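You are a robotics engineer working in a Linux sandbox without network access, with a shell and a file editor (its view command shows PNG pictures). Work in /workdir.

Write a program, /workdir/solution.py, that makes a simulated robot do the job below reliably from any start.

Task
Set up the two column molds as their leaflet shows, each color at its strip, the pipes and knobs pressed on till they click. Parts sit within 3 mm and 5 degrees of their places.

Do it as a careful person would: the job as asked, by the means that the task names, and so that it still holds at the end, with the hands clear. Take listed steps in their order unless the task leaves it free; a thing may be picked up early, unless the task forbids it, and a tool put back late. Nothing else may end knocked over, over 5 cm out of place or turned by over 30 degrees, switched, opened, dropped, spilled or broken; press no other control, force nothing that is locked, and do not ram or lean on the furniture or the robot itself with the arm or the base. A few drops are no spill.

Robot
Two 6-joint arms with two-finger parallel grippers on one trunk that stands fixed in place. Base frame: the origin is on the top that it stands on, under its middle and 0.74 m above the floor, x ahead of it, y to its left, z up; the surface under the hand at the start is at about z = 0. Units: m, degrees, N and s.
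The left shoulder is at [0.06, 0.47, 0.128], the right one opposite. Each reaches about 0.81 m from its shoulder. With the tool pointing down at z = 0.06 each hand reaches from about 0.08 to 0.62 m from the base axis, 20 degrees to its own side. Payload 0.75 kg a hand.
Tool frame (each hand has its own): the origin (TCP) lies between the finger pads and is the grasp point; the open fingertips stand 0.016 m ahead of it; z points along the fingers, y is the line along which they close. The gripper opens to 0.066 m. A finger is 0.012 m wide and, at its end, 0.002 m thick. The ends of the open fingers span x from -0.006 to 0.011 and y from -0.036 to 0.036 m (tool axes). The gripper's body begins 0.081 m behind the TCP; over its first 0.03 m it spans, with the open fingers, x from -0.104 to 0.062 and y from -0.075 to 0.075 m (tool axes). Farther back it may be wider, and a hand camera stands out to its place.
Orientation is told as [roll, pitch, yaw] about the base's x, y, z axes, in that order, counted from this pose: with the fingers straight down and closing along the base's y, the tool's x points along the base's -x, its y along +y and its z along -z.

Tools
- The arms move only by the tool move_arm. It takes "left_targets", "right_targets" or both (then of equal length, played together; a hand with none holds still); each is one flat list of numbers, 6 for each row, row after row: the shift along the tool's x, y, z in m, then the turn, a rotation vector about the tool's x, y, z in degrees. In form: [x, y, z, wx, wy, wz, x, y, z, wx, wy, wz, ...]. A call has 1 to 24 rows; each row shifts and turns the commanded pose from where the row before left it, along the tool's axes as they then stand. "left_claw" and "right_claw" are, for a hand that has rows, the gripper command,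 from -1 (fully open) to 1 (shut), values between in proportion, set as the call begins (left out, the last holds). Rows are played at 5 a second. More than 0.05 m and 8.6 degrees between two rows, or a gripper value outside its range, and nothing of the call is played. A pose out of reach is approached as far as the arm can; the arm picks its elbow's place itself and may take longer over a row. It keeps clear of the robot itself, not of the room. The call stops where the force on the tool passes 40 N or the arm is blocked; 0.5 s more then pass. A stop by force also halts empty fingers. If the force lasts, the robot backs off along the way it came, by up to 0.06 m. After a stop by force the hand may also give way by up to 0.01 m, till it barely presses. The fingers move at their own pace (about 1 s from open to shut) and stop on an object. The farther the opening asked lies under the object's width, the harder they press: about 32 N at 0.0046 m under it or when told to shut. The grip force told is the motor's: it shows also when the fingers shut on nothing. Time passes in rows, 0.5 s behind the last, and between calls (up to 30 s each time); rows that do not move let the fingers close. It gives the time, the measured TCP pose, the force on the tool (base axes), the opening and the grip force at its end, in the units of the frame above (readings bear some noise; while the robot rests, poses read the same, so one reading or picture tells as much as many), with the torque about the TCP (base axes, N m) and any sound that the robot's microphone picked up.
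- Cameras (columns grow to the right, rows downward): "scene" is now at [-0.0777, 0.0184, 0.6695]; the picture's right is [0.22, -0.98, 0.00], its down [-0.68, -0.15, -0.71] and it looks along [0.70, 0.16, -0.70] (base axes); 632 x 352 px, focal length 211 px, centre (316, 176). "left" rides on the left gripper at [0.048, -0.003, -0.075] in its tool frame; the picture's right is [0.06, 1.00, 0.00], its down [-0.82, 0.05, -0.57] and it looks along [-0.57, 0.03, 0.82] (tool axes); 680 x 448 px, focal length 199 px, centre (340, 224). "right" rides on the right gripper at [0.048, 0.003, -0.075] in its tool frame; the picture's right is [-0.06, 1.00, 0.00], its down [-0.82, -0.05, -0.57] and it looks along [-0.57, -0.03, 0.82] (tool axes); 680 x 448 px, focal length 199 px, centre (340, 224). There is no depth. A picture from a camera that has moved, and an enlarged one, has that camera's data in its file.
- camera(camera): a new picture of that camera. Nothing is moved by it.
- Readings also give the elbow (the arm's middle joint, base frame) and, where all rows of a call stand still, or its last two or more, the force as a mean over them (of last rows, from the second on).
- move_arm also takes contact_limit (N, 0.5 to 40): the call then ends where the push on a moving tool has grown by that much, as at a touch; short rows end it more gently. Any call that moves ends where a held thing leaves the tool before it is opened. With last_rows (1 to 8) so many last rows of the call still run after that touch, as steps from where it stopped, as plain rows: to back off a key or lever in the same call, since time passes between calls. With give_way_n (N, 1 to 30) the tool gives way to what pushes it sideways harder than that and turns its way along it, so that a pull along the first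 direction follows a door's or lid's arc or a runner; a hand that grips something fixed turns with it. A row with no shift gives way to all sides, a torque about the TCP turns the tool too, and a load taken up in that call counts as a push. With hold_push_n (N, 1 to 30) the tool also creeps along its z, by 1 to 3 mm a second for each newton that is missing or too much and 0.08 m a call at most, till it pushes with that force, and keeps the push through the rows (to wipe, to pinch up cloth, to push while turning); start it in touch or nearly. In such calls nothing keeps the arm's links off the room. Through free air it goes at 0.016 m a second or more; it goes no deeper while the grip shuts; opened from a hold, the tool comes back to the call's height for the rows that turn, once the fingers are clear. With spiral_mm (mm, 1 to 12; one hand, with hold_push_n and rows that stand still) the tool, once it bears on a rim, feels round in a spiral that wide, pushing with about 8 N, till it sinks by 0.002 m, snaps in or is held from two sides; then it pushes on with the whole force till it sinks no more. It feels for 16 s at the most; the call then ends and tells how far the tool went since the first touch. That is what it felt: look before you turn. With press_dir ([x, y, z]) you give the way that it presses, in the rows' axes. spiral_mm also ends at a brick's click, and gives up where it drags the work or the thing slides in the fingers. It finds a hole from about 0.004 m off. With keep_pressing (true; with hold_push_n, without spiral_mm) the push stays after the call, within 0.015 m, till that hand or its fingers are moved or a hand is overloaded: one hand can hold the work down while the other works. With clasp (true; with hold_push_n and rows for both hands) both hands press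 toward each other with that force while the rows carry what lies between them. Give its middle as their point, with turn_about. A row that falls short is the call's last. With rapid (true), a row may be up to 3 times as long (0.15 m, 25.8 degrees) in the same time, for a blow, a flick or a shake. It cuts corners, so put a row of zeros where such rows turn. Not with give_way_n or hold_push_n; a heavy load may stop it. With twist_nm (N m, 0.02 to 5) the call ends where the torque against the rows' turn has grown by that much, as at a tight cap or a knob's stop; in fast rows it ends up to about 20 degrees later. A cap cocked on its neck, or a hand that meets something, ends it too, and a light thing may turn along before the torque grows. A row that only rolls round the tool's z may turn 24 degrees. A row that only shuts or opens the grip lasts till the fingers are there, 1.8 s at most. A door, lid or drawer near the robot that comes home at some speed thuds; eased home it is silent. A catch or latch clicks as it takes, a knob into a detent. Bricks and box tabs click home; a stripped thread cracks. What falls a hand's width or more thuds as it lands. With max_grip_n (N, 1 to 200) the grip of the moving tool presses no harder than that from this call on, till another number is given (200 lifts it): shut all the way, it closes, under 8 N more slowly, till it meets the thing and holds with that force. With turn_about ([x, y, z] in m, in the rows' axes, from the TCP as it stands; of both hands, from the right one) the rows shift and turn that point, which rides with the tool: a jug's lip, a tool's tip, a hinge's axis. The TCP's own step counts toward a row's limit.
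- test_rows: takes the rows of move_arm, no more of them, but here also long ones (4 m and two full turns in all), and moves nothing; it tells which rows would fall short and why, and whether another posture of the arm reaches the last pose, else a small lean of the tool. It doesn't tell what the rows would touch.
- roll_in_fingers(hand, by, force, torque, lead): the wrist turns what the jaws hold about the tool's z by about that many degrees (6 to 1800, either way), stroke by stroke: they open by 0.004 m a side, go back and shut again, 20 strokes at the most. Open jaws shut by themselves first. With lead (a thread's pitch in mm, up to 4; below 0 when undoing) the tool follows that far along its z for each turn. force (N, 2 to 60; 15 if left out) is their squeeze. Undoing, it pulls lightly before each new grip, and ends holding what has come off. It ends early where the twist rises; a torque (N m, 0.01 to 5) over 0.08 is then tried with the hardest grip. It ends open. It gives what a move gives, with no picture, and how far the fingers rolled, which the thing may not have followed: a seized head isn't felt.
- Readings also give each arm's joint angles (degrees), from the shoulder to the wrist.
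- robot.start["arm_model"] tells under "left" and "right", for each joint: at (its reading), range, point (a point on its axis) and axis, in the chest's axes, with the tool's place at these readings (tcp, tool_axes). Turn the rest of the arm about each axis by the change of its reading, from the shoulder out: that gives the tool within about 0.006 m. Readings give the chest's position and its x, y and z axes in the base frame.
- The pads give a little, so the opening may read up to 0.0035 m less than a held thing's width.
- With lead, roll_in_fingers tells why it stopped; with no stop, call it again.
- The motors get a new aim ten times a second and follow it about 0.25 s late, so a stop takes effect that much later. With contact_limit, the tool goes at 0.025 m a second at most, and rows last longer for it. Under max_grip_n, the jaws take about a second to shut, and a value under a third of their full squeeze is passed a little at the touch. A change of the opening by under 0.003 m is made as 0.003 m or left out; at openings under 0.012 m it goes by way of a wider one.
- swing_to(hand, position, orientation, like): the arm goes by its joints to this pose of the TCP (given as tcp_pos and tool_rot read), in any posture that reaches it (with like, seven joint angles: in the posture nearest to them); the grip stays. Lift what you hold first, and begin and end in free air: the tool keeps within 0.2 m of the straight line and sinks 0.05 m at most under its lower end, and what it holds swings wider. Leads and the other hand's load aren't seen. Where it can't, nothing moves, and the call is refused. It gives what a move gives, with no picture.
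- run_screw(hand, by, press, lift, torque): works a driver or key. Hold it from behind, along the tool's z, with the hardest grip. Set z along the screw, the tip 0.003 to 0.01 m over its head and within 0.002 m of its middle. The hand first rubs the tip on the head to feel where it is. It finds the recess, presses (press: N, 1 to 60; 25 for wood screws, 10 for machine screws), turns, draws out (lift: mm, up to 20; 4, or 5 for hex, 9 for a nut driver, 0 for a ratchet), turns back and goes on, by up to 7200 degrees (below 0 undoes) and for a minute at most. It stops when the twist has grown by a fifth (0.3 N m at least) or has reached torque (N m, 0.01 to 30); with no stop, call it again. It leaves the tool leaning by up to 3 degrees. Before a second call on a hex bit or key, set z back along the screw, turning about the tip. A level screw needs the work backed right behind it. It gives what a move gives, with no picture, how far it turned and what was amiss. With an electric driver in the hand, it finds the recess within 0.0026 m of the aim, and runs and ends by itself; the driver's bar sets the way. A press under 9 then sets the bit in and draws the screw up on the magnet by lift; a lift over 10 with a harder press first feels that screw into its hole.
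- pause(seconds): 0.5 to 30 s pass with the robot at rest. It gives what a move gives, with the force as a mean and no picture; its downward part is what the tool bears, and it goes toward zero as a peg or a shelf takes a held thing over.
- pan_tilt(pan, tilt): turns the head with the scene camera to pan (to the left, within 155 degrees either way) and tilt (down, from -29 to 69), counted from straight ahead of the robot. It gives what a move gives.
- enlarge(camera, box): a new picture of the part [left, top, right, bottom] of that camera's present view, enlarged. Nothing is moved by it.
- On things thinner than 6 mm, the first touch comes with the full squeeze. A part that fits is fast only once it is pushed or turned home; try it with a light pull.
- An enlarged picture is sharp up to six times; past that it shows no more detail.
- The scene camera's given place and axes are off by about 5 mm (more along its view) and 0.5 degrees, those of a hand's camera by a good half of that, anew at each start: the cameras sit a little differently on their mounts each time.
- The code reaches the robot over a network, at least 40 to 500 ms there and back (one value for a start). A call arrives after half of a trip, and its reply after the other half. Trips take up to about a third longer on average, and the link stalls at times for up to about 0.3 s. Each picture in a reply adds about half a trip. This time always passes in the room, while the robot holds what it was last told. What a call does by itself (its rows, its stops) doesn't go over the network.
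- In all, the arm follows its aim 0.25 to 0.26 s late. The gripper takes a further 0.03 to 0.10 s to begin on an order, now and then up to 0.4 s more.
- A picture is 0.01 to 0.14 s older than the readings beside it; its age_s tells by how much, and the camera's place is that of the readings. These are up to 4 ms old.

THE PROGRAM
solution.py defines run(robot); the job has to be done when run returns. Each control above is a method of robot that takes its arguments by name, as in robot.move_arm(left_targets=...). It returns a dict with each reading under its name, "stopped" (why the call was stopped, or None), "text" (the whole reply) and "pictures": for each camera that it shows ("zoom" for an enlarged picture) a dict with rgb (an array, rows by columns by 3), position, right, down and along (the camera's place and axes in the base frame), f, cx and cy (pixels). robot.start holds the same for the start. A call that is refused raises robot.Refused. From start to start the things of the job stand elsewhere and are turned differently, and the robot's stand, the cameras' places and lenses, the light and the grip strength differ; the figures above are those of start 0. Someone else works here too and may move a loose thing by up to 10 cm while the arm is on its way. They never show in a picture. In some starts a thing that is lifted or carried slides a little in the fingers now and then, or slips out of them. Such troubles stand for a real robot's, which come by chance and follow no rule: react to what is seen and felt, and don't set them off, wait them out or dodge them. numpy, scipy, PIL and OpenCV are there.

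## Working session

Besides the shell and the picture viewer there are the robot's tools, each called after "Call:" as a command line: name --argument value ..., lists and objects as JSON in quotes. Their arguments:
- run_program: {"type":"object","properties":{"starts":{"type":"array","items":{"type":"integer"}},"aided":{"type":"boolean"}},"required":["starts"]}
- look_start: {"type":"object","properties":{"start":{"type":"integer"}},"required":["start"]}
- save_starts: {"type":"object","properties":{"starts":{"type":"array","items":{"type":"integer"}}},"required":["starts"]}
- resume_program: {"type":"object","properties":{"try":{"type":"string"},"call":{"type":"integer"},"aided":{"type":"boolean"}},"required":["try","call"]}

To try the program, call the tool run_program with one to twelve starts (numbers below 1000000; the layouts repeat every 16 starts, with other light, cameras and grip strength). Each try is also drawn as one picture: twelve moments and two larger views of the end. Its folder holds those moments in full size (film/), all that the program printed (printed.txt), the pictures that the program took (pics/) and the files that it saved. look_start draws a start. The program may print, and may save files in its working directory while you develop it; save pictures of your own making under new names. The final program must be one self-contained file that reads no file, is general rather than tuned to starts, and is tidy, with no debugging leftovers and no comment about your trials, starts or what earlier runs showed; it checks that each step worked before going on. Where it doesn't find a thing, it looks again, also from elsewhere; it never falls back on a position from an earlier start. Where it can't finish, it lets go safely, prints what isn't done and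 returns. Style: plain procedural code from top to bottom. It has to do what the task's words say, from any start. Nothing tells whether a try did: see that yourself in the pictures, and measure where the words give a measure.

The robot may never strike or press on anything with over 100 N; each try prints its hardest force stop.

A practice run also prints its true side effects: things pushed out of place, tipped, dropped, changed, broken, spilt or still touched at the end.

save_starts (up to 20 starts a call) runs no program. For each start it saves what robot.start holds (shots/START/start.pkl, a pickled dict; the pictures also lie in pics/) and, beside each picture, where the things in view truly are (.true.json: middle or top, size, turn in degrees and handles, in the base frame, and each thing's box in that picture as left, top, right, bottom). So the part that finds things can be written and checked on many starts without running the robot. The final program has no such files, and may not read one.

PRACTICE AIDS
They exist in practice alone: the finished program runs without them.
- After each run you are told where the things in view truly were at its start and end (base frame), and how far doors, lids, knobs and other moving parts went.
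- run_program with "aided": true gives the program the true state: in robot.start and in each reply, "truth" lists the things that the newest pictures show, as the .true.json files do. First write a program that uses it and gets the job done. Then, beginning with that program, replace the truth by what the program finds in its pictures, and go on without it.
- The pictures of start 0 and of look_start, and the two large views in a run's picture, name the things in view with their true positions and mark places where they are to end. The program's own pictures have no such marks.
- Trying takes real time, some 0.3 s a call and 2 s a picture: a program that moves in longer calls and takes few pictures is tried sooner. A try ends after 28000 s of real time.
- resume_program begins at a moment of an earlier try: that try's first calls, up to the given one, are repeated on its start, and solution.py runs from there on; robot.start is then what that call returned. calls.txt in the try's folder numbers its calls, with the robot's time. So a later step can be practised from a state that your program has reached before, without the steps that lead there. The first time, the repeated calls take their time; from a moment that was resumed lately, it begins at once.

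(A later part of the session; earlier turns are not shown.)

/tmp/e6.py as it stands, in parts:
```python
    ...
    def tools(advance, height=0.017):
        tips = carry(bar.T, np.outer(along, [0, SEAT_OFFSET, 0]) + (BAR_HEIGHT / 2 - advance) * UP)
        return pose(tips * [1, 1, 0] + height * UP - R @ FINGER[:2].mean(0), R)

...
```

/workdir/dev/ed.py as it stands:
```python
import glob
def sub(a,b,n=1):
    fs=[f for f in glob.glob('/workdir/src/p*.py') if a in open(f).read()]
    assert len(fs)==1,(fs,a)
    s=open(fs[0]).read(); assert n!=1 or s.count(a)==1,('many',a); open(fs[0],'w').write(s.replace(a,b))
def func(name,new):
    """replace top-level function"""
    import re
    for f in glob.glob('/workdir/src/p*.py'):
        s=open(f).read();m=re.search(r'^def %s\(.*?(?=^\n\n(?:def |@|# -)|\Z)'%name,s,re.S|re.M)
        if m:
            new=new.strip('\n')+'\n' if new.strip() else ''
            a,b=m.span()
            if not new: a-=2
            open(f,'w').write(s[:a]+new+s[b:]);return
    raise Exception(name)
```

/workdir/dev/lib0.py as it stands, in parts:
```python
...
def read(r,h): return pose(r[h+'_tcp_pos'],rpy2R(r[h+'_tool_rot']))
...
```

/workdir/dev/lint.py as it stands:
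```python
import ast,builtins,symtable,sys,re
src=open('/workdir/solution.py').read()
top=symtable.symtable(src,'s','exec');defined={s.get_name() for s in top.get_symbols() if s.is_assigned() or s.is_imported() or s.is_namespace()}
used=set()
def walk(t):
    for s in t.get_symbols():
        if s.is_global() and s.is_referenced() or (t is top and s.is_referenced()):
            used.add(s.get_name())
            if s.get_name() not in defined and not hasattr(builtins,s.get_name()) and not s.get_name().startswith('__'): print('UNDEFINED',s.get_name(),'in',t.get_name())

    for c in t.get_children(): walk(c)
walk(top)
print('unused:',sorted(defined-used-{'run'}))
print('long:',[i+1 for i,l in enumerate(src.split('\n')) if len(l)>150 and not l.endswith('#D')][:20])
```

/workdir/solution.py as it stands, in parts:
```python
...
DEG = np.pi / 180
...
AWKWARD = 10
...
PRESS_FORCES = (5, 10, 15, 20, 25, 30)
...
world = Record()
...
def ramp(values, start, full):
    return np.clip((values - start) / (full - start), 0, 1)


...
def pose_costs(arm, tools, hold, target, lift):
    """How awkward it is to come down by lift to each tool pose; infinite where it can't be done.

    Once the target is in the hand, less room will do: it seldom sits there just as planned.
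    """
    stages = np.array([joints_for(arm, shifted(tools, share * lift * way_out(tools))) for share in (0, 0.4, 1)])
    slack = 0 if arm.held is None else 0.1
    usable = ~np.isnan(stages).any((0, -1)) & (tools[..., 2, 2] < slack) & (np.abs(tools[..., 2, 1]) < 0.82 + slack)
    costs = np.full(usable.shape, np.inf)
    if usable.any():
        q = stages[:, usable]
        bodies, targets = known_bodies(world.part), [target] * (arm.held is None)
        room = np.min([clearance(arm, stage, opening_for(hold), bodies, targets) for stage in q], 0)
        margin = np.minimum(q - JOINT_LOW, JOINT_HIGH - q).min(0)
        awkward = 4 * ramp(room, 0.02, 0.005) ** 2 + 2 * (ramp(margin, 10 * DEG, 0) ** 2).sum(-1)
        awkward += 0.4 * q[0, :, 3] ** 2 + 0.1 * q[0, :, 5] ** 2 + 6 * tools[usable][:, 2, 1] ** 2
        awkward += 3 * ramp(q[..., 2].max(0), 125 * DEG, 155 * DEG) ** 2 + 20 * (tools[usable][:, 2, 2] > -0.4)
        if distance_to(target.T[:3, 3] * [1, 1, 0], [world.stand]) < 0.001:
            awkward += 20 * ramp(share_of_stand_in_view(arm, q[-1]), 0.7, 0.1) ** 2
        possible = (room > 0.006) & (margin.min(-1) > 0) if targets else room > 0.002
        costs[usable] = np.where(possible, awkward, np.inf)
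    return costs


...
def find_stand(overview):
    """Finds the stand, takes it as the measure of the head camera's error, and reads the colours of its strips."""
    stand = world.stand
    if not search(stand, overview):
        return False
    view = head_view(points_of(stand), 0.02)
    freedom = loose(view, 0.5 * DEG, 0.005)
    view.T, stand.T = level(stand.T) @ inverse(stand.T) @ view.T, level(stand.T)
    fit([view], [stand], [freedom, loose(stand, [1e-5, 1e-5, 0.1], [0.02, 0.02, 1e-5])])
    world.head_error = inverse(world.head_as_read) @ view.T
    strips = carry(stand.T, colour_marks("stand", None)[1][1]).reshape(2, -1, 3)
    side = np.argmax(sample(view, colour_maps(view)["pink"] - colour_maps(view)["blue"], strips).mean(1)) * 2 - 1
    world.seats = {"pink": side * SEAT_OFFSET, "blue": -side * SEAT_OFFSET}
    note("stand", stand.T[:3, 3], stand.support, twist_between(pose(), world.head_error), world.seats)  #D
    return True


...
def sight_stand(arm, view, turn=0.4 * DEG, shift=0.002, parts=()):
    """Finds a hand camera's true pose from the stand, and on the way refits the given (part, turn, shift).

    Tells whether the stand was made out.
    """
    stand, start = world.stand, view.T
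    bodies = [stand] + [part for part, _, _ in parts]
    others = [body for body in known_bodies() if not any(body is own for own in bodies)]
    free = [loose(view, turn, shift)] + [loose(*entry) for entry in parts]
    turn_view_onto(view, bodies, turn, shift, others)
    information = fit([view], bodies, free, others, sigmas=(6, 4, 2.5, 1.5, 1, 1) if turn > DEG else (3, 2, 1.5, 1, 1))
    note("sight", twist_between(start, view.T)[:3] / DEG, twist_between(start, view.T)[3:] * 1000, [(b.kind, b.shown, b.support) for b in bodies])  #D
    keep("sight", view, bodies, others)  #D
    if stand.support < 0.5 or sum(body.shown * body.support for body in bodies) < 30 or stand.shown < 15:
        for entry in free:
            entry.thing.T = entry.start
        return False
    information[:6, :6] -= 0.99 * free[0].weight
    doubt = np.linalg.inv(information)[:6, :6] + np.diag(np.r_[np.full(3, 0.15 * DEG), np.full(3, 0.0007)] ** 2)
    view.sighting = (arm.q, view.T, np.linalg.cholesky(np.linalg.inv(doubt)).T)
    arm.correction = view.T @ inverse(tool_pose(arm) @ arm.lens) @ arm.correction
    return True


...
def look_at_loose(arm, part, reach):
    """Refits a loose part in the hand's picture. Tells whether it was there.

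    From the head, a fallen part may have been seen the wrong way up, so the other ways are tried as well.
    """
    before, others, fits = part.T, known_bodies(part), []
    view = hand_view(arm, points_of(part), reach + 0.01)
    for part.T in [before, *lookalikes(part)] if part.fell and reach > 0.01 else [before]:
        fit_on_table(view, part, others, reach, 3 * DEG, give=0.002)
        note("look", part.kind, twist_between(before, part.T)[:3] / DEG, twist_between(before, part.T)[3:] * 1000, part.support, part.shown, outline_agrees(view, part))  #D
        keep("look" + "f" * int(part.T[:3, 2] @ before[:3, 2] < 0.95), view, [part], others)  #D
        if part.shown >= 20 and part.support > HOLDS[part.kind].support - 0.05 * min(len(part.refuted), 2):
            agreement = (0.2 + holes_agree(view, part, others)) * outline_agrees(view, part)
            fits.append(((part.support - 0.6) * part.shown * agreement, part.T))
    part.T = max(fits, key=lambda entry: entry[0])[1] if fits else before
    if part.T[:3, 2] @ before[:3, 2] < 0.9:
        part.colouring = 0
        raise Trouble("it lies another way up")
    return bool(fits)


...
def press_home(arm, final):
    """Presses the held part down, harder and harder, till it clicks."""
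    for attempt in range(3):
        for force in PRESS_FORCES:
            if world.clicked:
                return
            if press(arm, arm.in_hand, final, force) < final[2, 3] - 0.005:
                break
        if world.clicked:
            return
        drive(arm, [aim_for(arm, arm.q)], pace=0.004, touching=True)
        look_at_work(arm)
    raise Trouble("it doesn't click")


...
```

```bash
cd /workdir; cat dev/build.sh; dev/build.sh final; python -m py_compile solution.py && echo compiles; awk 'length>120{print FILENAME": "FNR" "length}' solution.py; grep -n -E "note\(|keep\(|#D|checkpoint|open\(|pickle|trace\(|heard\(|_tb|\.force\b|truth|\.rgb" solution.py; echo; grep -n -i -E "start [0-9]|trial|run [0-9]|earlier|seldom|TODO|debug" solution.py | head -20; cd dev; python lint.py; python -c "import pyflakes" 2>&1 | tail -1; python - <<'EOF'
import ast,re
src=open('/workdir/solution.py').read();t=ast.parse(src)
names=[n.name for n in t.body if isinstance(n,ast.FunctionDef)]+[x.id for n in t.body if isinstance(n,ast.Assign) for tt in n.targets for x in ast.walk(tt) if isinstance(x,ast.Name)]
print('used once:',[n for n in names if len(re.findall(r'\b%s\b'%n,src))<2])
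for f in ast.walk(t):
    if isinstance(f,ast.FunctionDef):
        st={x.id for x in ast.walk(f) if isinstance(x,ast.Name) and isinstance(x.ctx,ast.Store)}|{a.arg for a in f.args.args}
        ld={x.id for x in ast.walk(f) if isinstance(x,ast.Name) and isinstance(x.ctx,ast.Load)}
        if st-ld-{'_'}: print(f.name,'unused locals',st-ld-{'_'})
st={x.attr for x in ast.walk(t) if isinstance(x,ast.Attribute) and isinstance(x.ctx,ast.Store)};ld={x.attr for x in ast.walk(t) if isinstance(x,ast.Attribute) and isinstance(x.ctx,ast.Load)}
print('attrs never read',st-ld)
EOF
```

```text
#!/bin/bash
# build.sh [nsteps] [checkpoint]   |  build.sh final
cd /workdir
if [ "$1" = final ]; then cat src/p*.py | grep -v '#D$' > solution.py
else (cat src/p*.py dev/tail.py $3; echo "NSTEPS=${1:-99}"; echo "RESUME='${2:+/workdir/$2}'") > solution.py; fi
python3 -m py_compile solution.py && wc -l solution.py
1995 solution.py
compiles
1696:    set_grip(arm, 0, hold.force)
1735:    set_grip(arm, opening_for(hold), hold.force)

636:    start, trials = view.T, []
644:        trials.append((score, nudged(view.T, np.r_[view.T[:3, :3] @ swing, 0, 0, 0])))
645:    view.T = max(trials, key=lambda trial: trial[0])[1]
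868:    trials = []
872:        trials.append((scores.max(), shifted(body.T, shifts[scores.argmax()])))
873:    body.T = max(trials, key=lambda trial: trial[0])[1]
1107:    Once the target is in the hand, less room will do: it seldom sits there just as planned.
unused: []
long: []
ModuleNotFoundError: No module named 'pyflakes'
used once: []
sight_stand unused locals {'start'}
press_home unused locals {'attempt'}
attrs never read set()
```

```bash
cd /workdir/dev; python - <<'EOF'
from ed import *
sub('''    stand, start = world.stand, view.T
    bodies = [stand]''','''    stand = world.stand
    start = view.T  #D
    bodies = [stand]''')
sub('''    for attempt in range(3):
        for force in PRESS_FORCES:''','''    for _ in range(3):
        for force in PRESS_FORCES:''')
sub('''    Once the target is in the hand, less room will do: it seldom sits there just as planned.
''','''    Once the target is in the hand, the limits are wider, since it may sit there a little otherwise than planned.
''')
sub('''        awkward += 3 * ramp(q[..., 2].max(0), 125 * DEG, 155 * DEG) ** 2 + 20 * (tools[usable][:, 2, 2] > -0.4)
''','''        awkward += 3 * ramp(q[..., 2].max(0), 125 * DEG, 155 * DEG) ** 2
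        awkward += 2 * AWKWARD * (tools[usable][:, 2, 2] > -0.4)
''')
import glob,re
for f in glob.glob('/workdir/src/p*.py'):
    s=open(f).read();n=s.replace('key=lambda trial: trial[0]','key=lambda entry: entry[0]');n=re.sub(r'\btrials\b','scored',n)
    if n!=s: open(f,'w').write(n)
EOF
cd ..; dev/build.sh final; cd dev; python lint.py; cd ..; grep -n -w scored solution.py; cp -r src tmp/src_ctx11c; cp solution.py tmp/final_ctx11.py; sed -n '/^def pose_costs/,/^def ways_to_take/p' solution.py
```

```text
1996 solution.py
unused: []
long: []
636:    start, scored = view.T, []
644:        scored.append((score, nudged(view.T, np.r_[view.T[:3, :3] @ swing, 0, 0, 0])))
645:    view.T = max(scored, key=lambda entry: entry[0])[1]
868:    scored = []
872:        scored.append((scores.max(), shifted(body.T, shifts[scores.argmax()])))
873:    body.T = max(scored, key=lambda entry: entry[0])[1]
def pose_costs(arm, tools, hold, target, lift):
    """How awkward it is to come down by lift to each tool pose; infinite where it can't be done.

    Once the target is in the hand, the limits are wider, since it may sit there a little otherwise than planned.
    """
    stages = np.array([joints_for(arm, shifted(tools, share * lift * way_out(tools))) for share in (0, 0.4, 1)])
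    slack = 0 if arm.held is None else 0.1
    usable = ~np.isnan(stages).any((0, -1)) & (tools[..., 2, 2] < slack) & (np.abs(tools[..., 2, 1]) < 0.82 + slack)
    costs = np.full(usable.shape, np.inf)
    if usable.any():
        q = stages[:, usable]
        bodies, targets = known_bodies(world.part), [target] * (arm.held is None)
        room = np.min([clearance(arm, stage, opening_for(hold), bodies, targets) for stage in q], 0)
        margin = np.minimum(q - JOINT_LOW, JOINT_HIGH - q).min(0)
        awkward = 4 * ramp(room, 0.02, 0.005) ** 2 + 2 * (ramp(margin, 10 * DEG, 0) ** 2).sum(-1)
        awkward += 0.4 * q[0, :, 3] ** 2 + 0.1 * q[0, :, 5] ** 2 + 6 * tools[usable][:, 2, 1] ** 2
        awkward += 3 * ramp(q[..., 2].max(0), 125 * DEG, 155 * DEG) ** 2
        awkward += 2 * AWKWARD * (tools[usable][:, 2, 2] > -0.4)
        if distance_to(target.T[:3, 3] * [1, 1, 0], [world.stand]) < 0.001:
            awkward += 20 * ramp(share_of_stand_in_view(arm, q[-1]), 0.7, 0.1) ** 2
        possible = (room > 0.006) & (margin.min(-1) > 0) if targets else room > 0.002
        costs[usable] = np.where(possible, awkward, np.inf)
    return costs


def ways_to_take(kind, start, makeshift=False):
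```

Call:
run_program --starts '[159,160,161,162,163,164,165,166,167,168,169,170]'

```text
start 159: the program ran to its end; ended at 474 s after 395 calls; force stops 0; side effects: none; picture: runs/048_start159/film.png
truly, at the start (base frame, m): pipe end cup middle [0.183, 0.178, 0.012], turned -68.0 degrees; pink flower screen middle [0.453, 0.369, 0.071], turned 54.0 degrees; pipe end cup middle [0.194, 0.087, 0.012], turned -92.0 degrees; blue star screen middle [0.262, 0.066, 0.071], turned -83.0 degrees; wooden guide bar middle [0.25, 0.346, 0.008], turned 157.0 degrees; clear mold pipe middle [0.43, 0.262, 0.025], turned 27.0 degrees; pink pull knob middle [0.291, 0.159, 0.01], turned -93.0 degrees; clear mold pipe middle [0.418, -0.142, 0.025], turned 172.0 degrees; blue pull knob middle [0.229, -0.031, 0.01], turned -176.0 degrees; column mold stand middle [0.365, 0.1, 0.011], turned -90.0 degrees; letter n block middle [0.305, -0.2, 0.014], turned -94.0 degrees; heart block middle [0.375, -0.2, 0.014], turned -93.0 degrees; letter p block middle [0.305, -0.255, 0.014], turned -85.0 degrees; letter o block middle [0.375, -0.255, 0.014], turned -87.0 degrees; column mold leaflet middle [0.629, 0.1, 0.133], turned -90.0 degrees; red clamp nut middle [0.27, -0.35, 0.007], turned 0.0 degrees
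truly, at the end (base frame, m): pipe end cup middle [0.366, 0.145, 0.024], turned -37.0 degrees; pink flower screen middle [0.366, 0.145, 0.089], turned 32.0 degrees; pipe end cup middle [0.365, 0.054, 0.024], turned 33.0 degrees; blue star screen middle [0.365, 0.054, 0.089], turned -50.0 degrees; wooden guide bar middle [0.365, 0.099, 0.121], turned -91.0 degrees; clear mold pipe middle [0.365, 0.054, 0.068], turned 30.0 degrees; pink pull knob middle [0.366, 0.145, 0.158], turned -65.0 degrees; clear mold pipe middle [0.366, 0.145, 0.068], turned 14.0 degrees; blue pull knob middle [0.365, 0.054, 0.158], turned -169.0 degrees; embosser bed middle [0.365, -0.39, 0.022], turned -90.0 degrees; red clamp nut middle [0.27, -0.43, 0.007], turned 0.0 degrees; clamp frame middle [0.47, -0.39, 0.005], turned -90.0 degrees; embosser leaflet middle [0.629, -0.39, 0.133], turned -90.0 degrees; red clamp nut middle [0.27, -0.35, 0.007], turned 0.0 degrees; letter o block middle [0.375, -0.255, 0.014], turned -87.0 degrees; letter p block middle [0.305, -0.255, 0.014], turned -85.0 degrees
Trouble: a pose is out of reach
Both molds are set up.

start 160: the program ran to its end; ended at 533 s after 364 calls; force stops 0; side effects: none; picture: runs/048_start160/film.png
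truly, at the start (base frame, m): pipe end cup middle [0.311, 0.25, 0.012], turned 103.0 degrees; pink flower screen middle [0.512, 0.382, 0.071], turned 28.0 degrees; pipe end cup middle [0.229, -0.046, 0.012], turned 151.0 degrees; blue star screen middle [0.243, 0.098, 0.071], turned -139.0 degrees; wooden guide bar middle [0.479, 0.126, 0.008], turned -76.0 degrees; clear mold pipe middle [0.415, 0.265, 0.025], turned -173.0 degrees; pink pull knob middle [0.198, 0.163, 0.01], turned -142.0 degrees; clear mold pipe middle [0.4, -0.091, 0.025], turned -161.0 degrees; blue pull knob middle [0.28, 0.035, 0.01], turned -100.0 degrees; column mold stand middle [0.365, 0.1, 0.011], turned -90.0 degrees; letter n block middle [0.305, -0.2, 0.014], turned -94.0 degrees; heart block middle [0.375, -0.2, 0.014], turned -93.0 degrees; letter p block middle [0.305, -0.255, 0.014], turned -85.0 degrees; letter o block middle [0.375, -0.255, 0.014], turned -87.0 degrees; column mold leaflet middle [0.629, 0.1, 0.133], turned -90.0 degrees; red clamp nut middle [0.27, -0.35, 0.007], turned 0.0 degrees
truly, at the end (base frame, m): pipe end cup middle [0.366, 0.145, 0.024], turned 109.0 degrees; pink flower screen middle [0.365, 0.144, 0.089], turned 2.0 degrees; pipe end cup middle [0.366, 0.053, 0.024], turned -179.0 degrees; blue star screen middle [0.366, 0.052, 0.089], turned -109.0 degrees; wooden guide bar middle [0.366, 0.098, 0.121], turned -90.0 degrees; clear mold pipe middle [0.366, 0.145, 0.068], turned 46.0 degrees; pink pull knob middle [0.365, 0.144, 0.158], turned -118.0 degrees; clear mold pipe middle [0.366, 0.053, 0.068], turned -63.0 degrees; blue pull knob middle [0.366, 0.052, 0.158], turned -144.0 degrees; embosser bed middle [0.365, -0.39, 0.022], turned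 -90.0 degrees; red clamp nut middle [0.27, -0.43, 0.007], turned 0.0 degrees; clamp frame middle [0.47, -0.39, 0.005], turned -90.0 degrees; embosser leaflet middle [0.629, -0.39, 0.133], turned -90.0 degrees; red clamp nut middle [0.27, -0.35, 0.007], turned 0.0 degrees; letter o block middle [0.375, -0.255, 0.014], turned -87.0 degrees; letter p block middle [0.305, -0.255, 0.014], turned -85.0 degrees
Both molds are set up.

start 161: the program ran to its end; ended at 519 s after 400 calls; force stops 0; side effects: none; picture: runs/048_start161/film.png
truly, at the start (base frame, m): pipe end cup middle [0.479, 0.298, 0.012], turned -164.0 degrees; pink flower screen middle [0.375, 0.285, 0.071], turned 75.0 degrees; pipe end cup middle [0.144, -0.029, 0.012], turned 69.0 degrees; blue star screen middle [0.245, -0.068, 0.071], turned -174.0 degrees; wooden guide bar middle [0.413, 0.232, 0.008], turned 179.0 degrees; clear mold pipe middle [0.476, 0.158, 0.025], turned 135.0 degrees; pink pull knob middle [0.264, 0.114, 0.01], turned 93.0 degrees; clear mold pipe middle [0.366, -0.117, 0.025], turned -59.0 degrees; blue pull knob middle [0.269, 0.173, 0.01], turned 60.0 degrees; column mold stand middle [0.365, 0.1, 0.011], turned -90.0 degrees; letter n block middle [0.305, -0.2, 0.014], turned -94.0 degrees; heart block middle [0.375, -0.2, 0.014], turned -93.0 degrees; letter p block middle [0.305, -0.255, 0.014], turned -85.0 degrees; letter o block middle [0.375, -0.255, 0.014], turned -87.0 degrees; column mold leaflet middle [0.629, 0.1, 0.133], turned -90.0 degrees; red clamp nut middle [0.27, -0.35, 0.007], turned 0.0 degrees
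truly, at the end (base frame, m): pipe end cup middle [0.365, 0.146, 0.024], turned 121.0 degrees; pink flower screen middle [0.366, 0.146, 0.089], turned 60.0 degrees; pipe end cup middle [0.365, 0.054, 0.024], turned -128.0 degrees; blue star screen middle [0.365, 0.054, 0.089], turned -126.0 degrees; wooden guide bar middle [0.365, 0.1, 0.121], turned -90.0 degrees; clear mold pipe middle [0.365, 0.054, 0.068], turned 32.0 degrees; pink pull knob middle [0.366, 0.146, 0.158], turned -147.0 degrees; clear mold pipe middle [0.365, 0.146, 0.068], turned 16.0 degrees; blue pull knob middle [0.365, 0.054, 0.158], turned 76.0 degrees; embosser bed middle [0.365, -0.39, 0.022], turned -90.0 degrees; embosser leaflet middle [0.629, -0.39, 0.133], turned -90.0 degrees; red clamp nut middle [0.27, -0.43, 0.007], turned 0.0 degrees; clamp frame middle [0.47, -0.39, 0.005], turned -90.0 degrees; red clamp nut middle [0.27, -0.35, 0.007], turned 0.0 degrees; letter o block middle [0.375, -0.255, 0.014], turned -87.0 degrees; letter p block middle [0.305, -0.255, 0.014], turned -85.0 degrees
Trouble: it slipped out of the fingers
Trouble: it was not where it had been seen
Both molds are set up.

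start 162: the program ran to its end; ended at 475 s after 354 calls; force stops 0; side effects: none; picture: runs/048_start162/film.png
truly, at the start (base frame, m): pipe end cup middle [0.166, 0.183, 0.012], turned -35.0 degrees; pink flower screen middle [0.366, 0.272, 0.071], turned 143.0 degrees; pipe end cup middle [0.329, -0.047, 0.012], turned -17.0 degrees; blue star screen middle [0.168, -0.016, 0.071], turned -137.0 degrees; wooden guide bar middle [0.481, 0.136, 0.008], turned -101.0 degrees; clear mold pipe middle [0.484, 0.372, 0.025], turned 89.0 degrees; pink pull knob middle [0.219, 0.266, 0.01], turned -23.0 degrees; clear mold pipe middle [0.436, -0.089, 0.025], turned 19.0 degrees; blue pull knob middle [0.243, 0.031, 0.01], turned -36.0 degrees; column mold stand middle [0.365, 0.1, 0.011], turned -90.0 degrees; heart block middle [0.375, -0.2, 0.014], turned -93.0 degrees; letter n block middle [0.305, -0.2, 0.014], turned -94.0 degrees; letter o block middle [0.375, -0.255, 0.014], turned -87.0 degrees; letter p block middle [0.305, -0.255, 0.014], turned -85.0 degrees; column mold leaflet middle [0.621, 0.103, 0.133], turned -90.0 degrees; red clamp nut middle [0.27, -0.35, 0.007], turned 0.0 degrees
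truly, at the end (base frame, m): pipe end cup middle [0.366, 0.146, 0.024], turned -8.0 degrees; pink flower screen middle [0.365, 0.146, 0.089], turned 128.0 degrees; pipe end cup middle [0.365, 0.054, 0.024], turned 2.0 degrees; blue star screen middle [0.364, 0.055, 0.089], turned -93.0 degrees; wooden guide bar middle [0.365, 0.1, 0.121], turned 89.0 degrees; clear mold pipe middle [0.366, 0.146, 0.068], turned 29.0 degrees; pink pull knob middle [0.365, 0.146, 0.158], turned -16.0 degrees; clear mold pipe middle [0.365, 0.054, 0.068], turned -62.0 degrees; blue pull knob middle [0.364, 0.055, 0.158], turned -17.0 degrees; embosser bed middle [0.365, -0.39, 0.022], turned -90.0 degrees; embosser leaflet middle [0.629, -0.39, 0.133], turned -90.0 degrees; clamp frame middle [0.47, -0.39, 0.005], turned -90.0 degrees; red clamp nut middle [0.27, -0.43, 0.007], turned 0.0 degrees; red clamp nut middle [0.27, -0.35, 0.007], turned 0.0 degrees; letter o block middle [0.375, -0.255, 0.014], turned -87.0 degrees; letter p block middle [0.305, -0.255, 0.014], turned -85.0 degrees
Both molds are set up.

start 163: the program ran to its end; ended at 541 s after 390 calls; force stops 0; side effects: none; picture: runs/048_start163/film.png
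truly, at the start (base frame, m): pipe end cup middle [0.263, 0.26, 0.012], turned 31.0 degrees; pink flower screen middle [0.157, 0.079, 0.071], turned 159.0 degrees; pipe end cup middle [0.316, -0.134, 0.012], turned -166.0 degrees; blue star screen middle [0.472, 0.059, 0.071], turned -143.0 degrees; wooden guide bar middle [0.336, 0.376, 0.008], turned 23.0 degrees; clear mold pipe middle [0.476, 0.278, 0.05], turned -89.0 degrees; pink pull knob middle [0.27, 0.165, 0.01], turned -66.0 degrees; clear mold pipe middle [0.427, -0.105, 0.025], turned 128.0 degrees; blue pull knob middle [0.193, -0.03, 0.01], turned -110.0 degrees; embosser bed middle [0.365, -0.39, 0.022], turned -90.0 degrees; clamp frame middle [0.47, -0.39, 0.005], turned -90.0 degrees; red clamp nut middle [0.27, -0.43, 0.007], turned 0.0 degrees; red clamp nut middle [0.27, -0.35, 0.007], turned 0.0 degrees; embosser leaflet middle [0.629, -0.39, 0.133], turned -90.0 degrees; letter o block middle [0.375, -0.255, 0.014], turned -87.0 degrees; letter p block middle [0.305, -0.255, 0.014], turned -85.0 degrees
truly, at the end (base frame, m): pipe end cup middle [0.366, 0.146, 0.024], turned 29.0 degrees; pink flower screen middle [0.365, 0.146, 0.089], turned -172.0 degrees; pipe end cup middle [0.365, 0.054, 0.024], turned -154.0 degrees; blue star screen middle [0.366, 0.054, 0.089], turned -130.0 degrees; wooden guide bar middle [0.367, 0.1, 0.121], turned -90.0 degrees; clear mold pipe middle [0.366, 0.146, 0.068], turned -160.0 degrees; pink pull knob middle [0.365, 0.146, 0.158], turned 31.0 degrees; clear mold pipe middle [0.365, 0.054, 0.068], turned -136.0 degrees; blue pull knob middle [0.366, 0.054, 0.158], turned -58.0 degrees; embosser bed middle [0.365, -0.39, 0.022], turned -90.0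 degrees; red clamp nut middle [0.27, -0.43, 0.007], turned 0.0 degrees; clamp frame middle [0.47, -0.39, 0.005], turned -90.0 degrees; embosser leaflet middle [0.629, -0.39, 0.133], turned -90.0 degrees; red clamp nut middle [0.27, -0.35, 0.007], turned 0.0 degrees; letter o block middle [0.375, -0.255, 0.014], turned -87.0 degrees; letter p block middle [0.305, -0.255, 0.014], turned -85.0 degrees
Trouble: it was not where it had been seen
Both molds are set up.

start 164: the program ran to its end; ended at 535 s after 442 calls; force stops 0; side effects: none; picture: runs/048_start164/film.png
truly, at the start (base frame, m): pipe end cup middle [0.484, 0.176, 0.012], turned 180.0 degrees; pink flower screen middle [0.332, 0.253, 0.071], turned -62.0 degrees; pipe end cup middle [0.268, -0.061, 0.012], turned 151.0 degrees; blue star screen middle [0.375, -0.042, 0.071], turned 117.0 degrees; wooden guide bar middle [0.47, 0.052, 0.008], turned -105.0 degrees; clear mold pipe middle [0.467, 0.288, 0.025], turned 155.0 degrees; pink pull knob middle [0.276, 0.108, 0.01], turned 78.0 degrees; clear mold pipe middle [0.466, -0.182, 0.025], turned -98.0 degrees; blue pull knob middle [0.194, 0.119, 0.01], turned -136.0 degrees; column mold stand middle [0.365, 0.1, 0.011], turned -90.0 degrees; letter n block middle [0.305, -0.2, 0.014], turned -94.0 degrees; heart block middle [0.375, -0.2, 0.014], turned -93.0 degrees; letter p block middle [0.305, -0.255, 0.014], turned -85.0 degrees; letter o block middle [0.375, -0.255, 0.014], turned -87.0 degrees; red clamp nut middle [0.27, -0.35, 0.007], turned 0.0 degrees; column mold leaflet middle [0.629, 0.1, 0.133], turned -90.0 degrees
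truly, at the end (base frame, m): pipe end cup middle [0.366, 0.146, 0.024], turned -73.0 degrees; pink flower screen middle [0.366, 0.145, 0.089], turned -76.0 degrees; pipe end cup middle [0.365, 0.054, 0.024], turned 179.0 degrees; blue star screen middle [0.365, 0.054, 0.089], turned -179.0 degrees; wooden guide bar middle [0.366, 0.099, 0.121], turned -91.0 degrees; clear mold pipe middle [0.365, 0.054, 0.068], turned 42.0 degrees; pink pull knob middle [0.366, 0.145, 0.158], turned -125.0 degrees; clear mold pipe middle [0.366, 0.146, 0.068], turned 21.0 degrees; blue pull knob middle [0.365, 0.054, 0.158], turned -111.0 degrees; embosser bed middle [0.365, -0.39, 0.022], turned -90.0 degrees; clamp frame middle [0.47, -0.39, 0.005], turned -90.0 degrees; red clamp nut middle [0.27, -0.43, 0.007], turned 0.0 degrees; embosser leaflet middle [0.629, -0.39, 0.133], turned -90.0 degrees; red clamp nut middle [0.27, -0.35, 0.007], turned 0.0 degrees; letter o block middle [0.375, -0.255, 0.014], turned -87.0 degrees; letter p block middle [0.305, -0.255, 0.014], turned -85.0 degrees
Trouble: it is not seen to sit in its place
Trouble: it was not where it had been seen
Both molds are set up.

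start 165: the program ran to its end; ended at 422 s after 349 calls; force stops 0; side effects: none; picture: runs/048_start165/film.png
truly, at the start (base frame, m): pipe end cup middle [0.335, 0.248, 0.012], turned -157.0 degrees; pink flower screen middle [0.266, 0.149, 0.071], turned -15.0 degrees; pipe end cup middle [0.26, -0.125, 0.012], turned -130.0 degrees; blue star screen middle [0.125, 0.113, 0.071], turned 162.0 degrees; wooden guide bar middle [0.471, 0.107, 0.008], turned 71.0 degrees; clear mold pipe middle [0.46, 0.33, 0.025], turned 178.0 degrees; pink pull knob middle [0.266, 0.068, 0.01], turned -2.0 degrees; clear mold pipe middle [0.377, -0.08, 0.025], turned -8.0 degrees; blue pull knob middle [0.199, -0.034, 0.01], turned 166.0 degrees; column mold stand middle [0.365, 0.1, 0.011], turned -90.0 degrees; heart block middle [0.375, -0.2, 0.014], turned -93.0 degrees; letter n block middle [0.305, -0.2, 0.014], turned -94.0 degrees; letter o block middle [0.375, -0.255, 0.014], turned -87.0 degrees; letter p block middle [0.305, -0.255, 0.014], turned -85.0 degrees; column mold leaflet middle [0.629, 0.1, 0.133], turned -90.0 degrees; red clamp nut middle [0.27, -0.35, 0.007], turned 0.0 degrees
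truly, at the end (base frame, m): pipe end cup middle [0.366, 0.054, 0.024], turned -164.0 degrees; pink flower screen middle [0.365, 0.146, 0.089], turned 0.0 degrees; pipe end cup middle [0.366, 0.146, 0.024], turned 52.0 degrees; blue star screen middle [0.366, 0.053, 0.089], turned -155.0 degrees; wooden guide bar middle [0.366, 0.099, 0.121], turned 90.0 degrees; clear mold pipe middle [0.366, 0.146, 0.068], turned 45.0 degrees; pink pull knob middle [0.365, 0.146, 0.158], turned 107.0 degrees; clear mold pipe middle [0.366, 0.054, 0.068], turned -142.0 degrees; blue pull knob middle [0.366, 0.053, 0.158], turned -172.0 degrees; embosser bed middle [0.365, -0.39, 0.022], turned -90.0 degrees; red clamp nut middle [0.27, -0.43, 0.007], turned 0.0 degrees; embosser leaflet middle [0.629, -0.39, 0.133], turned -90.0 degrees; clamp frame middle [0.47, -0.39, 0.005], turned -90.0 degrees; red clamp nut middle [0.27, -0.35, 0.007], turned 0.0 degrees; letter o block middle [0.375, -0.255, 0.014], turned -87.0 degrees; letter p block middle [0.305, -0.255, 0.014], turned -85.0 degrees
Both molds are set up.

start 166: the program ran to its end; ended at 689 s after 437 calls; force stops 0; side effects: none; picture: runs/048_start166/film.png
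truly, at the start (base frame, m): pipe end cup middle [0.304, 0.255, 0.012], turned 173.0 degrees; pink flower screen middle [0.165, -0.026, 0.071], turned -154.0 degrees; pipe end cup middle [0.398, 0.242, 0.012], turned -148.0 degrees; blue star screen middle [0.374, -0.053, 0.071], turned 68.0 degrees; wooden guide bar middle [0.456, 0.081, 0.008], turned -81.0 degrees; clear mold pipe middle [0.478, 0.226, 0.025], turned -1.0 degrees; pink pull knob middle [0.212, 0.058, 0.01], turned 138.0 degrees; clear mold pipe middle [0.451, -0.153, 0.025], turned -126.0 degrees; blue pull knob middle [0.258, -0.036, 0.01], turned 59.0 degrees; column mold stand middle [0.365, 0.1, 0.011], turned -90.0 degrees; letter n block middle [0.305, -0.2, 0.014], turned -94.0 degrees; heart block middle [0.375, -0.2, 0.014], turned -93.0 degrees; letter p block middle [0.305, -0.255, 0.014], turned -85.0 degrees; letter o block middle [0.375, -0.255, 0.014], turned -87.0 degrees; column mold leaflet middle [0.629, 0.1, 0.133], turned -90.0 degrees; red clamp nut middle [0.27, -0.35, 0.007], turned 0.0 degrees
truly, at the end (base frame, m): pipe end cup middle [0.366, 0.146, 0.024], turned 171.0 degrees; pink flower screen middle [0.367, 0.145, 0.089], turned -123.0 degrees; pipe end cup middle [0.364, 0.054, 0.024], turned -162.0 degrees; blue star screen middle [0.364, 0.055, 0.089], turned 143.0 degrees; wooden guide bar middle [0.365, 0.1, 0.121], turned -91.0 degrees; clear mold pipe middle [0.364, 0.054, 0.068], turned 31.0 degrees; pink pull knob middle [0.367, 0.145, 0.158], turned 155.0 degrees; clear mold pipe middle [0.366, 0.146, 0.068], turned 80.0 degrees; blue pull knob middle [0.364, 0.055, 0.158], turned 85.0 degrees; embosser bed middle [0.365, -0.39, 0.022], turned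 -90.0 degrees; red clamp nut middle [0.27, -0.43, 0.007], turned 0.0 degrees; clamp frame middle [0.47, -0.39, 0.005], turned -90.0 degrees; embosser leaflet middle [0.629, -0.39, 0.133], turned -90.0 degrees; red clamp nut middle [0.27, -0.35, 0.007], turned 0.0 degrees; letter o block middle [0.375, -0.255, 0.014], turned -87.0 degrees; letter p block middle [0.305, -0.255, 0.014], turned -85.0 degrees
Trouble: it is not seen to sit in its place
Both molds are set up.

start 167: the program ran to its end; ended at 656 s after 449 calls; force stops 0; side effects: none; picture: runs/048_start167/film.png
truly, at the start (base frame, m): pipe end cup middle [0.269, 0.26, 0.012], turned 95.0 degrees; pink flower screen middle [0.359, 0.281, 0.071], turned -129.0 degrees; pipe end cup middle [0.251, -0.058, 0.012], turned 6.0 degrees; blue star screen middle [0.405, -0.144, 0.071], turned 113.0 degrees; wooden guide bar middle [0.197, 0.097, 0.008], turned 104.0 degrees; clear mold pipe middle [0.472, 0.367, 0.025], turned -180.0 degrees; pink pull knob middle [0.123, 0.154, 0.01], turned -94.0 degrees; clear mold pipe middle [0.456, -0.034, 0.025], turned 35.0 degrees; blue pull knob middle [0.26, 0.099, 0.01], turned -67.0 degrees; embosser bed middle [0.365, -0.39, 0.022], turned -90.0 degrees; clamp frame middle [0.47, -0.39, 0.005], turned -90.0 degrees; red clamp nut middle [0.27, -0.43, 0.007], turned 0.0 degrees; red clamp nut middle [0.27, -0.35, 0.007], turned 0.0 degrees; embosser leaflet middle [0.629, -0.39, 0.133], turned -90.0 degrees; letter o block middle [0.375, -0.255, 0.014], turned -87.0 degrees; letter p block middle [0.305, -0.255, 0.014], turned -85.0 degrees
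truly, at the end (base frame, m): pipe end cup middle [0.366, 0.145, 0.024], turned 82.0 degrees; pink flower screen middle [0.366, 0.146, 0.089], turned -148.0 degrees; pipe end cup middle [0.364, 0.054, 0.024], turned 39.0 degrees; blue star screen middle [0.363, 0.055, 0.089], turned -160.0 degrees; wooden guide bar middle [0.366, 0.1, 0.121], turned 89.0 degrees; clear mold pipe middle [0.366, 0.145, 0.068], turned 31.0 degrees; pink pull knob middle [0.366, 0.146, 0.158], turned -63.0 degrees; clear mold pipe middle [0.364, 0.054, 0.068], turned -161.0 degrees; blue pull knob middle [0.363, 0.055, 0.158], turned 65.0 degrees; embosser bed middle [0.365, -0.39, 0.022], turned -90.0 degrees; embosser leaflet middle [0.629, -0.39, 0.133], turned -90.0 degrees; clamp frame middle [0.47, -0.39, 0.005], turned -90.0 degrees; red clamp nut middle [0.27, -0.43, 0.007], turned 0.0 degrees; red clamp nut middle [0.27, -0.35, 0.007], turned 0.0 degrees; letter o block middle [0.375, -0.255, 0.014], turned -87.0 degrees; letter p block middle [0.305, -0.255, 0.014], turned -85.0 degrees
Trouble: it is not seen to sit in its place
Trouble: a pose is out of reach
Both molds are set up.

start 168: the program ran to its end; ended at 476 s after 384 calls; force stops 0; side effects: none; picture: runs/048_start168/film.png
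truly, at the start (base frame, m): pipe end cup middle [0.176, 0.191, 0.012], turned 40.0 degrees; pink flower screen middle [0.363, 0.452, 0.071], turned -8.0 degrees; pipe end cup middle [0.315, 0.039, 0.012], turned 76.0 degrees; blue star screen middle [0.441, -0.07, 0.071], turned 156.0 degrees; wooden guide bar middle [0.234, 0.375, 0.008], turned -8.0 degrees; clear mold pipe middle [0.472, 0.312, 0.025], turned 75.0 degrees; pink pull knob middle [0.209, 0.298, 0.01], turned 170.0 degrees; clear mold pipe middle [0.434, 0.05, 0.025], turned -178.0 degrees; blue pull knob middle [0.202, 0.064, 0.01], turned -165.0 degrees; embosser bed middle [0.365, -0.29, 0.022], turned -90.0 degrees; red clamp nut middle [0.27, -0.33, 0.007], turned 0.0 degrees; clamp frame middle [0.47, -0.29, 0.005], turned -90.0 degrees; embosser leaflet middle [0.629, -0.29, 0.133], turned -90.0 degrees; red clamp nut middle [0.27, -0.25, 0.007], turned 0.0 degrees; letter o block middle [0.375, -0.155, 0.014], turned -87.0 degrees; letter p block middle [0.305, -0.155, 0.014], turned -85.0 degrees
truly, at the end (base frame, m): pipe end cup middle [0.366, 0.246, 0.024], turned 68.0 degrees; pink flower screen middle [0.365, 0.246, 0.089], turned -39.0 degrees; pipe end cup middle [0.366, 0.154, 0.024], turned 106.0 degrees; blue star screen middle [0.366, 0.154, 0.089], turned -130.0 degrees; wooden guide bar middle [0.366, 0.199, 0.121], turned -89.0 degrees; clear mold pipe middle [0.366, 0.246, 0.068], turned 29.0 degrees; pink pull knob middle [0.365, 0.246, 0.158], turned -168.0 degrees; clear mold pipe middle [0.366, 0.154, 0.068], turned -120.0 degrees; blue pull knob middle [0.366, 0.154, 0.158], turned -132.0 degrees; embosser bed middle [0.365, -0.29, 0.022], turned -90.0 degrees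; red clamp nut middle [0.27, -0.33, 0.007], turned 0.0 degrees; embosser leaflet middle [0.629, -0.29, 0.133], turned -90.0 degrees; clamp frame middle [0.47, -0.29, 0.005], turned -90.0 degrees; red clamp nut middle [0.27, -0.25, 0.007], turned 0.0 degrees; column mold stand middle [0.365, 0.2, 0.011], turned -90.0 degrees; column mold leaflet middle [0.629, 0.2, 0.133], turned -90.0 degrees
Both molds are set up.

start 169: the program ran to its end; ended at 1976 s after 1173 calls; force stops 0; side effects: none; picture: runs/048_start169/film.png
truly, at the start (base frame, m): pipe end cup middle [0.233, 0.265, 0.012], turned 163.0 degrees; pink flower screen middle [0.202, 0.082, 0.071], turned 5.0 degrees; pipe end cup middle [0.209, -0.029, 0.012], turned 48.0 degrees; blue star screen middle [0.271, -0.124, 0.071], turned -146.0 degrees; wooden guide bar middle [0.417, 0.105, 0.008], turned -70.0 degrees; clear mold pipe middle [0.384, 0.266, 0.025], turned 17.0 degrees; pink pull knob middle [0.235, 0.173, 0.01], turned 92.0 degrees; clear mold pipe middle [0.397, -0.06, 0.025], turned 31.0 degrees; blue pull knob middle [0.115, -0.031, 0.01], turned 178.0 degrees; column mold stand middle [0.315, 0.1, 0.011], turned -90.0 degrees; heart block middle [0.325, -0.2, 0.014], turned -93.0 degrees; letter n block middle [0.255, -0.2, 0.014], turned -94.0 degrees; column mold leaflet middle [0.579, 0.1, 0.133], turned -90.0 degrees; letter o block middle [0.325, -0.255, 0.014], turned -87.0 degrees; letter p block middle [0.255, -0.255, 0.014], turned -85.0 degrees; red clamp nut middle [0.22, -0.35, 0.007], turned 0.0 degrees
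truly, at the end (base frame, m): 
Trouble: it slipped out of the fingers
Trouble: it is not seen to sit in its place
Trouble: it slipped out of the fingers
Trouble: it can't be reached
Trouble: it can't be reached
Trouble: it can't be reached
Trouble: it can't be reached
Trouble: it can't be found
Trouble: it can't be reached
Trouble: it can't be reached
Trouble: it can't be reached
Trouble: it can't be found
Trouble: it can't be reached
Trouble: it can't be found
Trouble: it was not where it had been seen
Trouble: it lies another way up
Not done: bar, blue knob, pink knob

start 170: the program ran to its end; ended at 506 s after 394 calls; force stops 0; side effects: none; picture: runs/048_start170/film.png
truly, at the start (base frame, m): pipe end cup middle [0.144, 0.187, 0.012], turned -7.0 degrees; pink flower screen middle [0.344, 0.246, 0.071], turned 22.0 degrees; pipe end cup middle [0.111, -0.055, 0.012], turned -112.0 degrees; blue star screen middle [0.299, -0.053, 0.071], turned 68.0 degrees; wooden guide bar middle [0.49, 0.095, 0.008], turned -96.0 degrees; clear mold pipe middle [0.457, 0.331, 0.025], turned -140.0 degrees; pink pull knob middle [0.266, 0.123, 0.01], turned 58.0 degrees; clear mold pipe middle [0.455, -0.124, 0.025], turned -159.0 degrees; blue pull knob middle [0.233, -0.017, 0.01], turned -69.0 degrees; column mold stand middle [0.365, 0.1, 0.011], turned -90.0 degrees; letter n block middle [0.305, -0.2, 0.014], turned -94.0 degrees; heart block middle [0.375, -0.2, 0.014], turned -93.0 degrees; letter p block middle [0.305, -0.255, 0.014], turned -85.0 degrees; letter o block middle [0.375, -0.255, 0.014], turned -87.0 degrees; column mold leaflet middle [0.629, 0.1, 0.133], turned -90.0 degrees; red clamp nut middle [0.27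, -0.35, 0.007], turned 0.0 degrees
truly, at the end (base frame, m): pipe end cup middle [0.365, 0.053, 0.024], turned 23.0 degrees; pink flower screen middle [0.365, 0.144, 0.089], turned 26.0 degrees; pipe end cup middle [0.365, 0.145, 0.024], turned -99.0 degrees; blue star screen middle [0.365, 0.053, 0.089], turned 100.0 degrees; wooden guide bar middle [0.366, 0.099, 0.121], turned 90.0 degrees; clear mold pipe middle [0.365, 0.145, 0.068], turned 44.0 degrees; pink pull knob middle [0.365, 0.144, 0.158], turned 148.0 degrees; clear mold pipe middle [0.365, 0.053, 0.068], turned -59.0 degrees; blue pull knob middle [0.365, 0.053, 0.158], turned -51.0 degrees; embosser bed middle [0.365, -0.39, 0.022], turned -90.0 degrees; clamp frame middle [0.47, -0.39, 0.005], turned -90.0 degrees; red clamp nut middle [0.27, -0.43, 0.007], turned 0.0 degrees; embosser leaflet middle [0.629, -0.39, 0.133], turned -90.0 degrees; red clamp nut middle [0.27, -0.35, 0.007], turned 0.0 degrees; letter o block middle [0.375, -0.255, 0.014], turned -87.0 degrees; letter p block middle [0.305, -0.255, 0.014], turned -85.0 degrees
Both molds are set up.
```

```bash
cd /workdir; cmp solution.py tmp/final_ctx11.py && echo same; ls runs/048_start169 runs/048_start169/film; ls runs/048_start169/pics | wc -l; cat runs/048_start169/printed.txt
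```

```text
same
runs/048_start169:
calls.txt
film
film.png
pics
printed.txt
solution.py

runs/048_start169/film:
00_0s.png
01_548s.png
02_885s.png
03_1091s.png
04_1197s.png
05_1383s.png
06_1471s.png
07_1571s.png
08_1673s.png
09_1772s.png
10_1813s.png
11_1976s.png
1474
Trouble: it slipped out of the fingers
Trouble: it is not seen to sit in its place
Trouble: it slipped out of the fingers
Trouble: it can't be reached
Trouble: it can't be reached
Trouble: it can't be reached
Trouble: it can't be reached
Trouble: it can't be found
Trouble: it can't be reached
Trouble: it can't be reached
Trouble: it can't be reached
Trouble: it can't be found
Trouble: it can't be reached
Trouble: it can't be found
Trouble: it was not where it had been seen
Trouble: it lies another way up
Not done: bar, blue knob, pink knob
```

View /workdir/runs/048_start169/film.png

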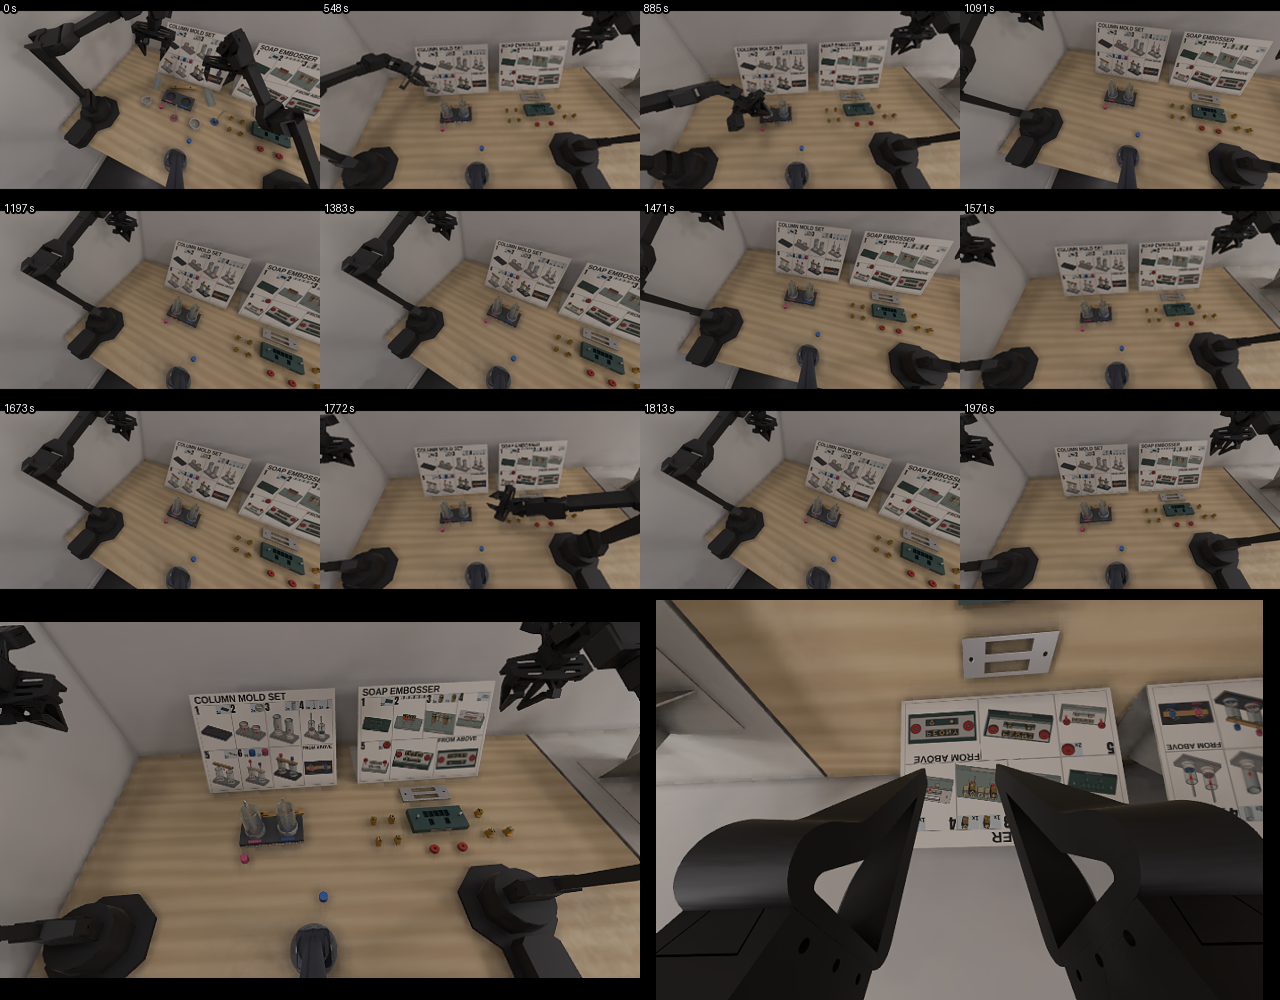

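```bash
cd /workdir && cmp solution.py tmp/final_ctx11.py && wc -l solution.py && ls runs | tail -15 && cat runs/048_start169/printed.txt | tail -40
```

```text
1996 solution.py
047_start156
047_start157
047_start158
048_start159
048_start160
048_start161
048_start162
048_start163
048_start164
048_start165
048_start166
048_start167
048_start168
048_start169
048_start170
Trouble: it slipped out of the fingers
Trouble: it is not seen to sit in its place
Trouble: it slipped out of the fingers
Trouble: it can't be reached
Trouble: it can't be reached
Trouble: it can't be reached
Trouble: it can't be reached
Trouble: it can't be found
Trouble: it can't be reached
Trouble: it can't be reached
Trouble: it can't be reached
Trouble: it can't be found
Trouble: it can't be reached
Trouble: it can't be found
Trouble: it was not where it had been seen
Trouble: it lies another way up
Not done: bar, blue knob, pink knob
```

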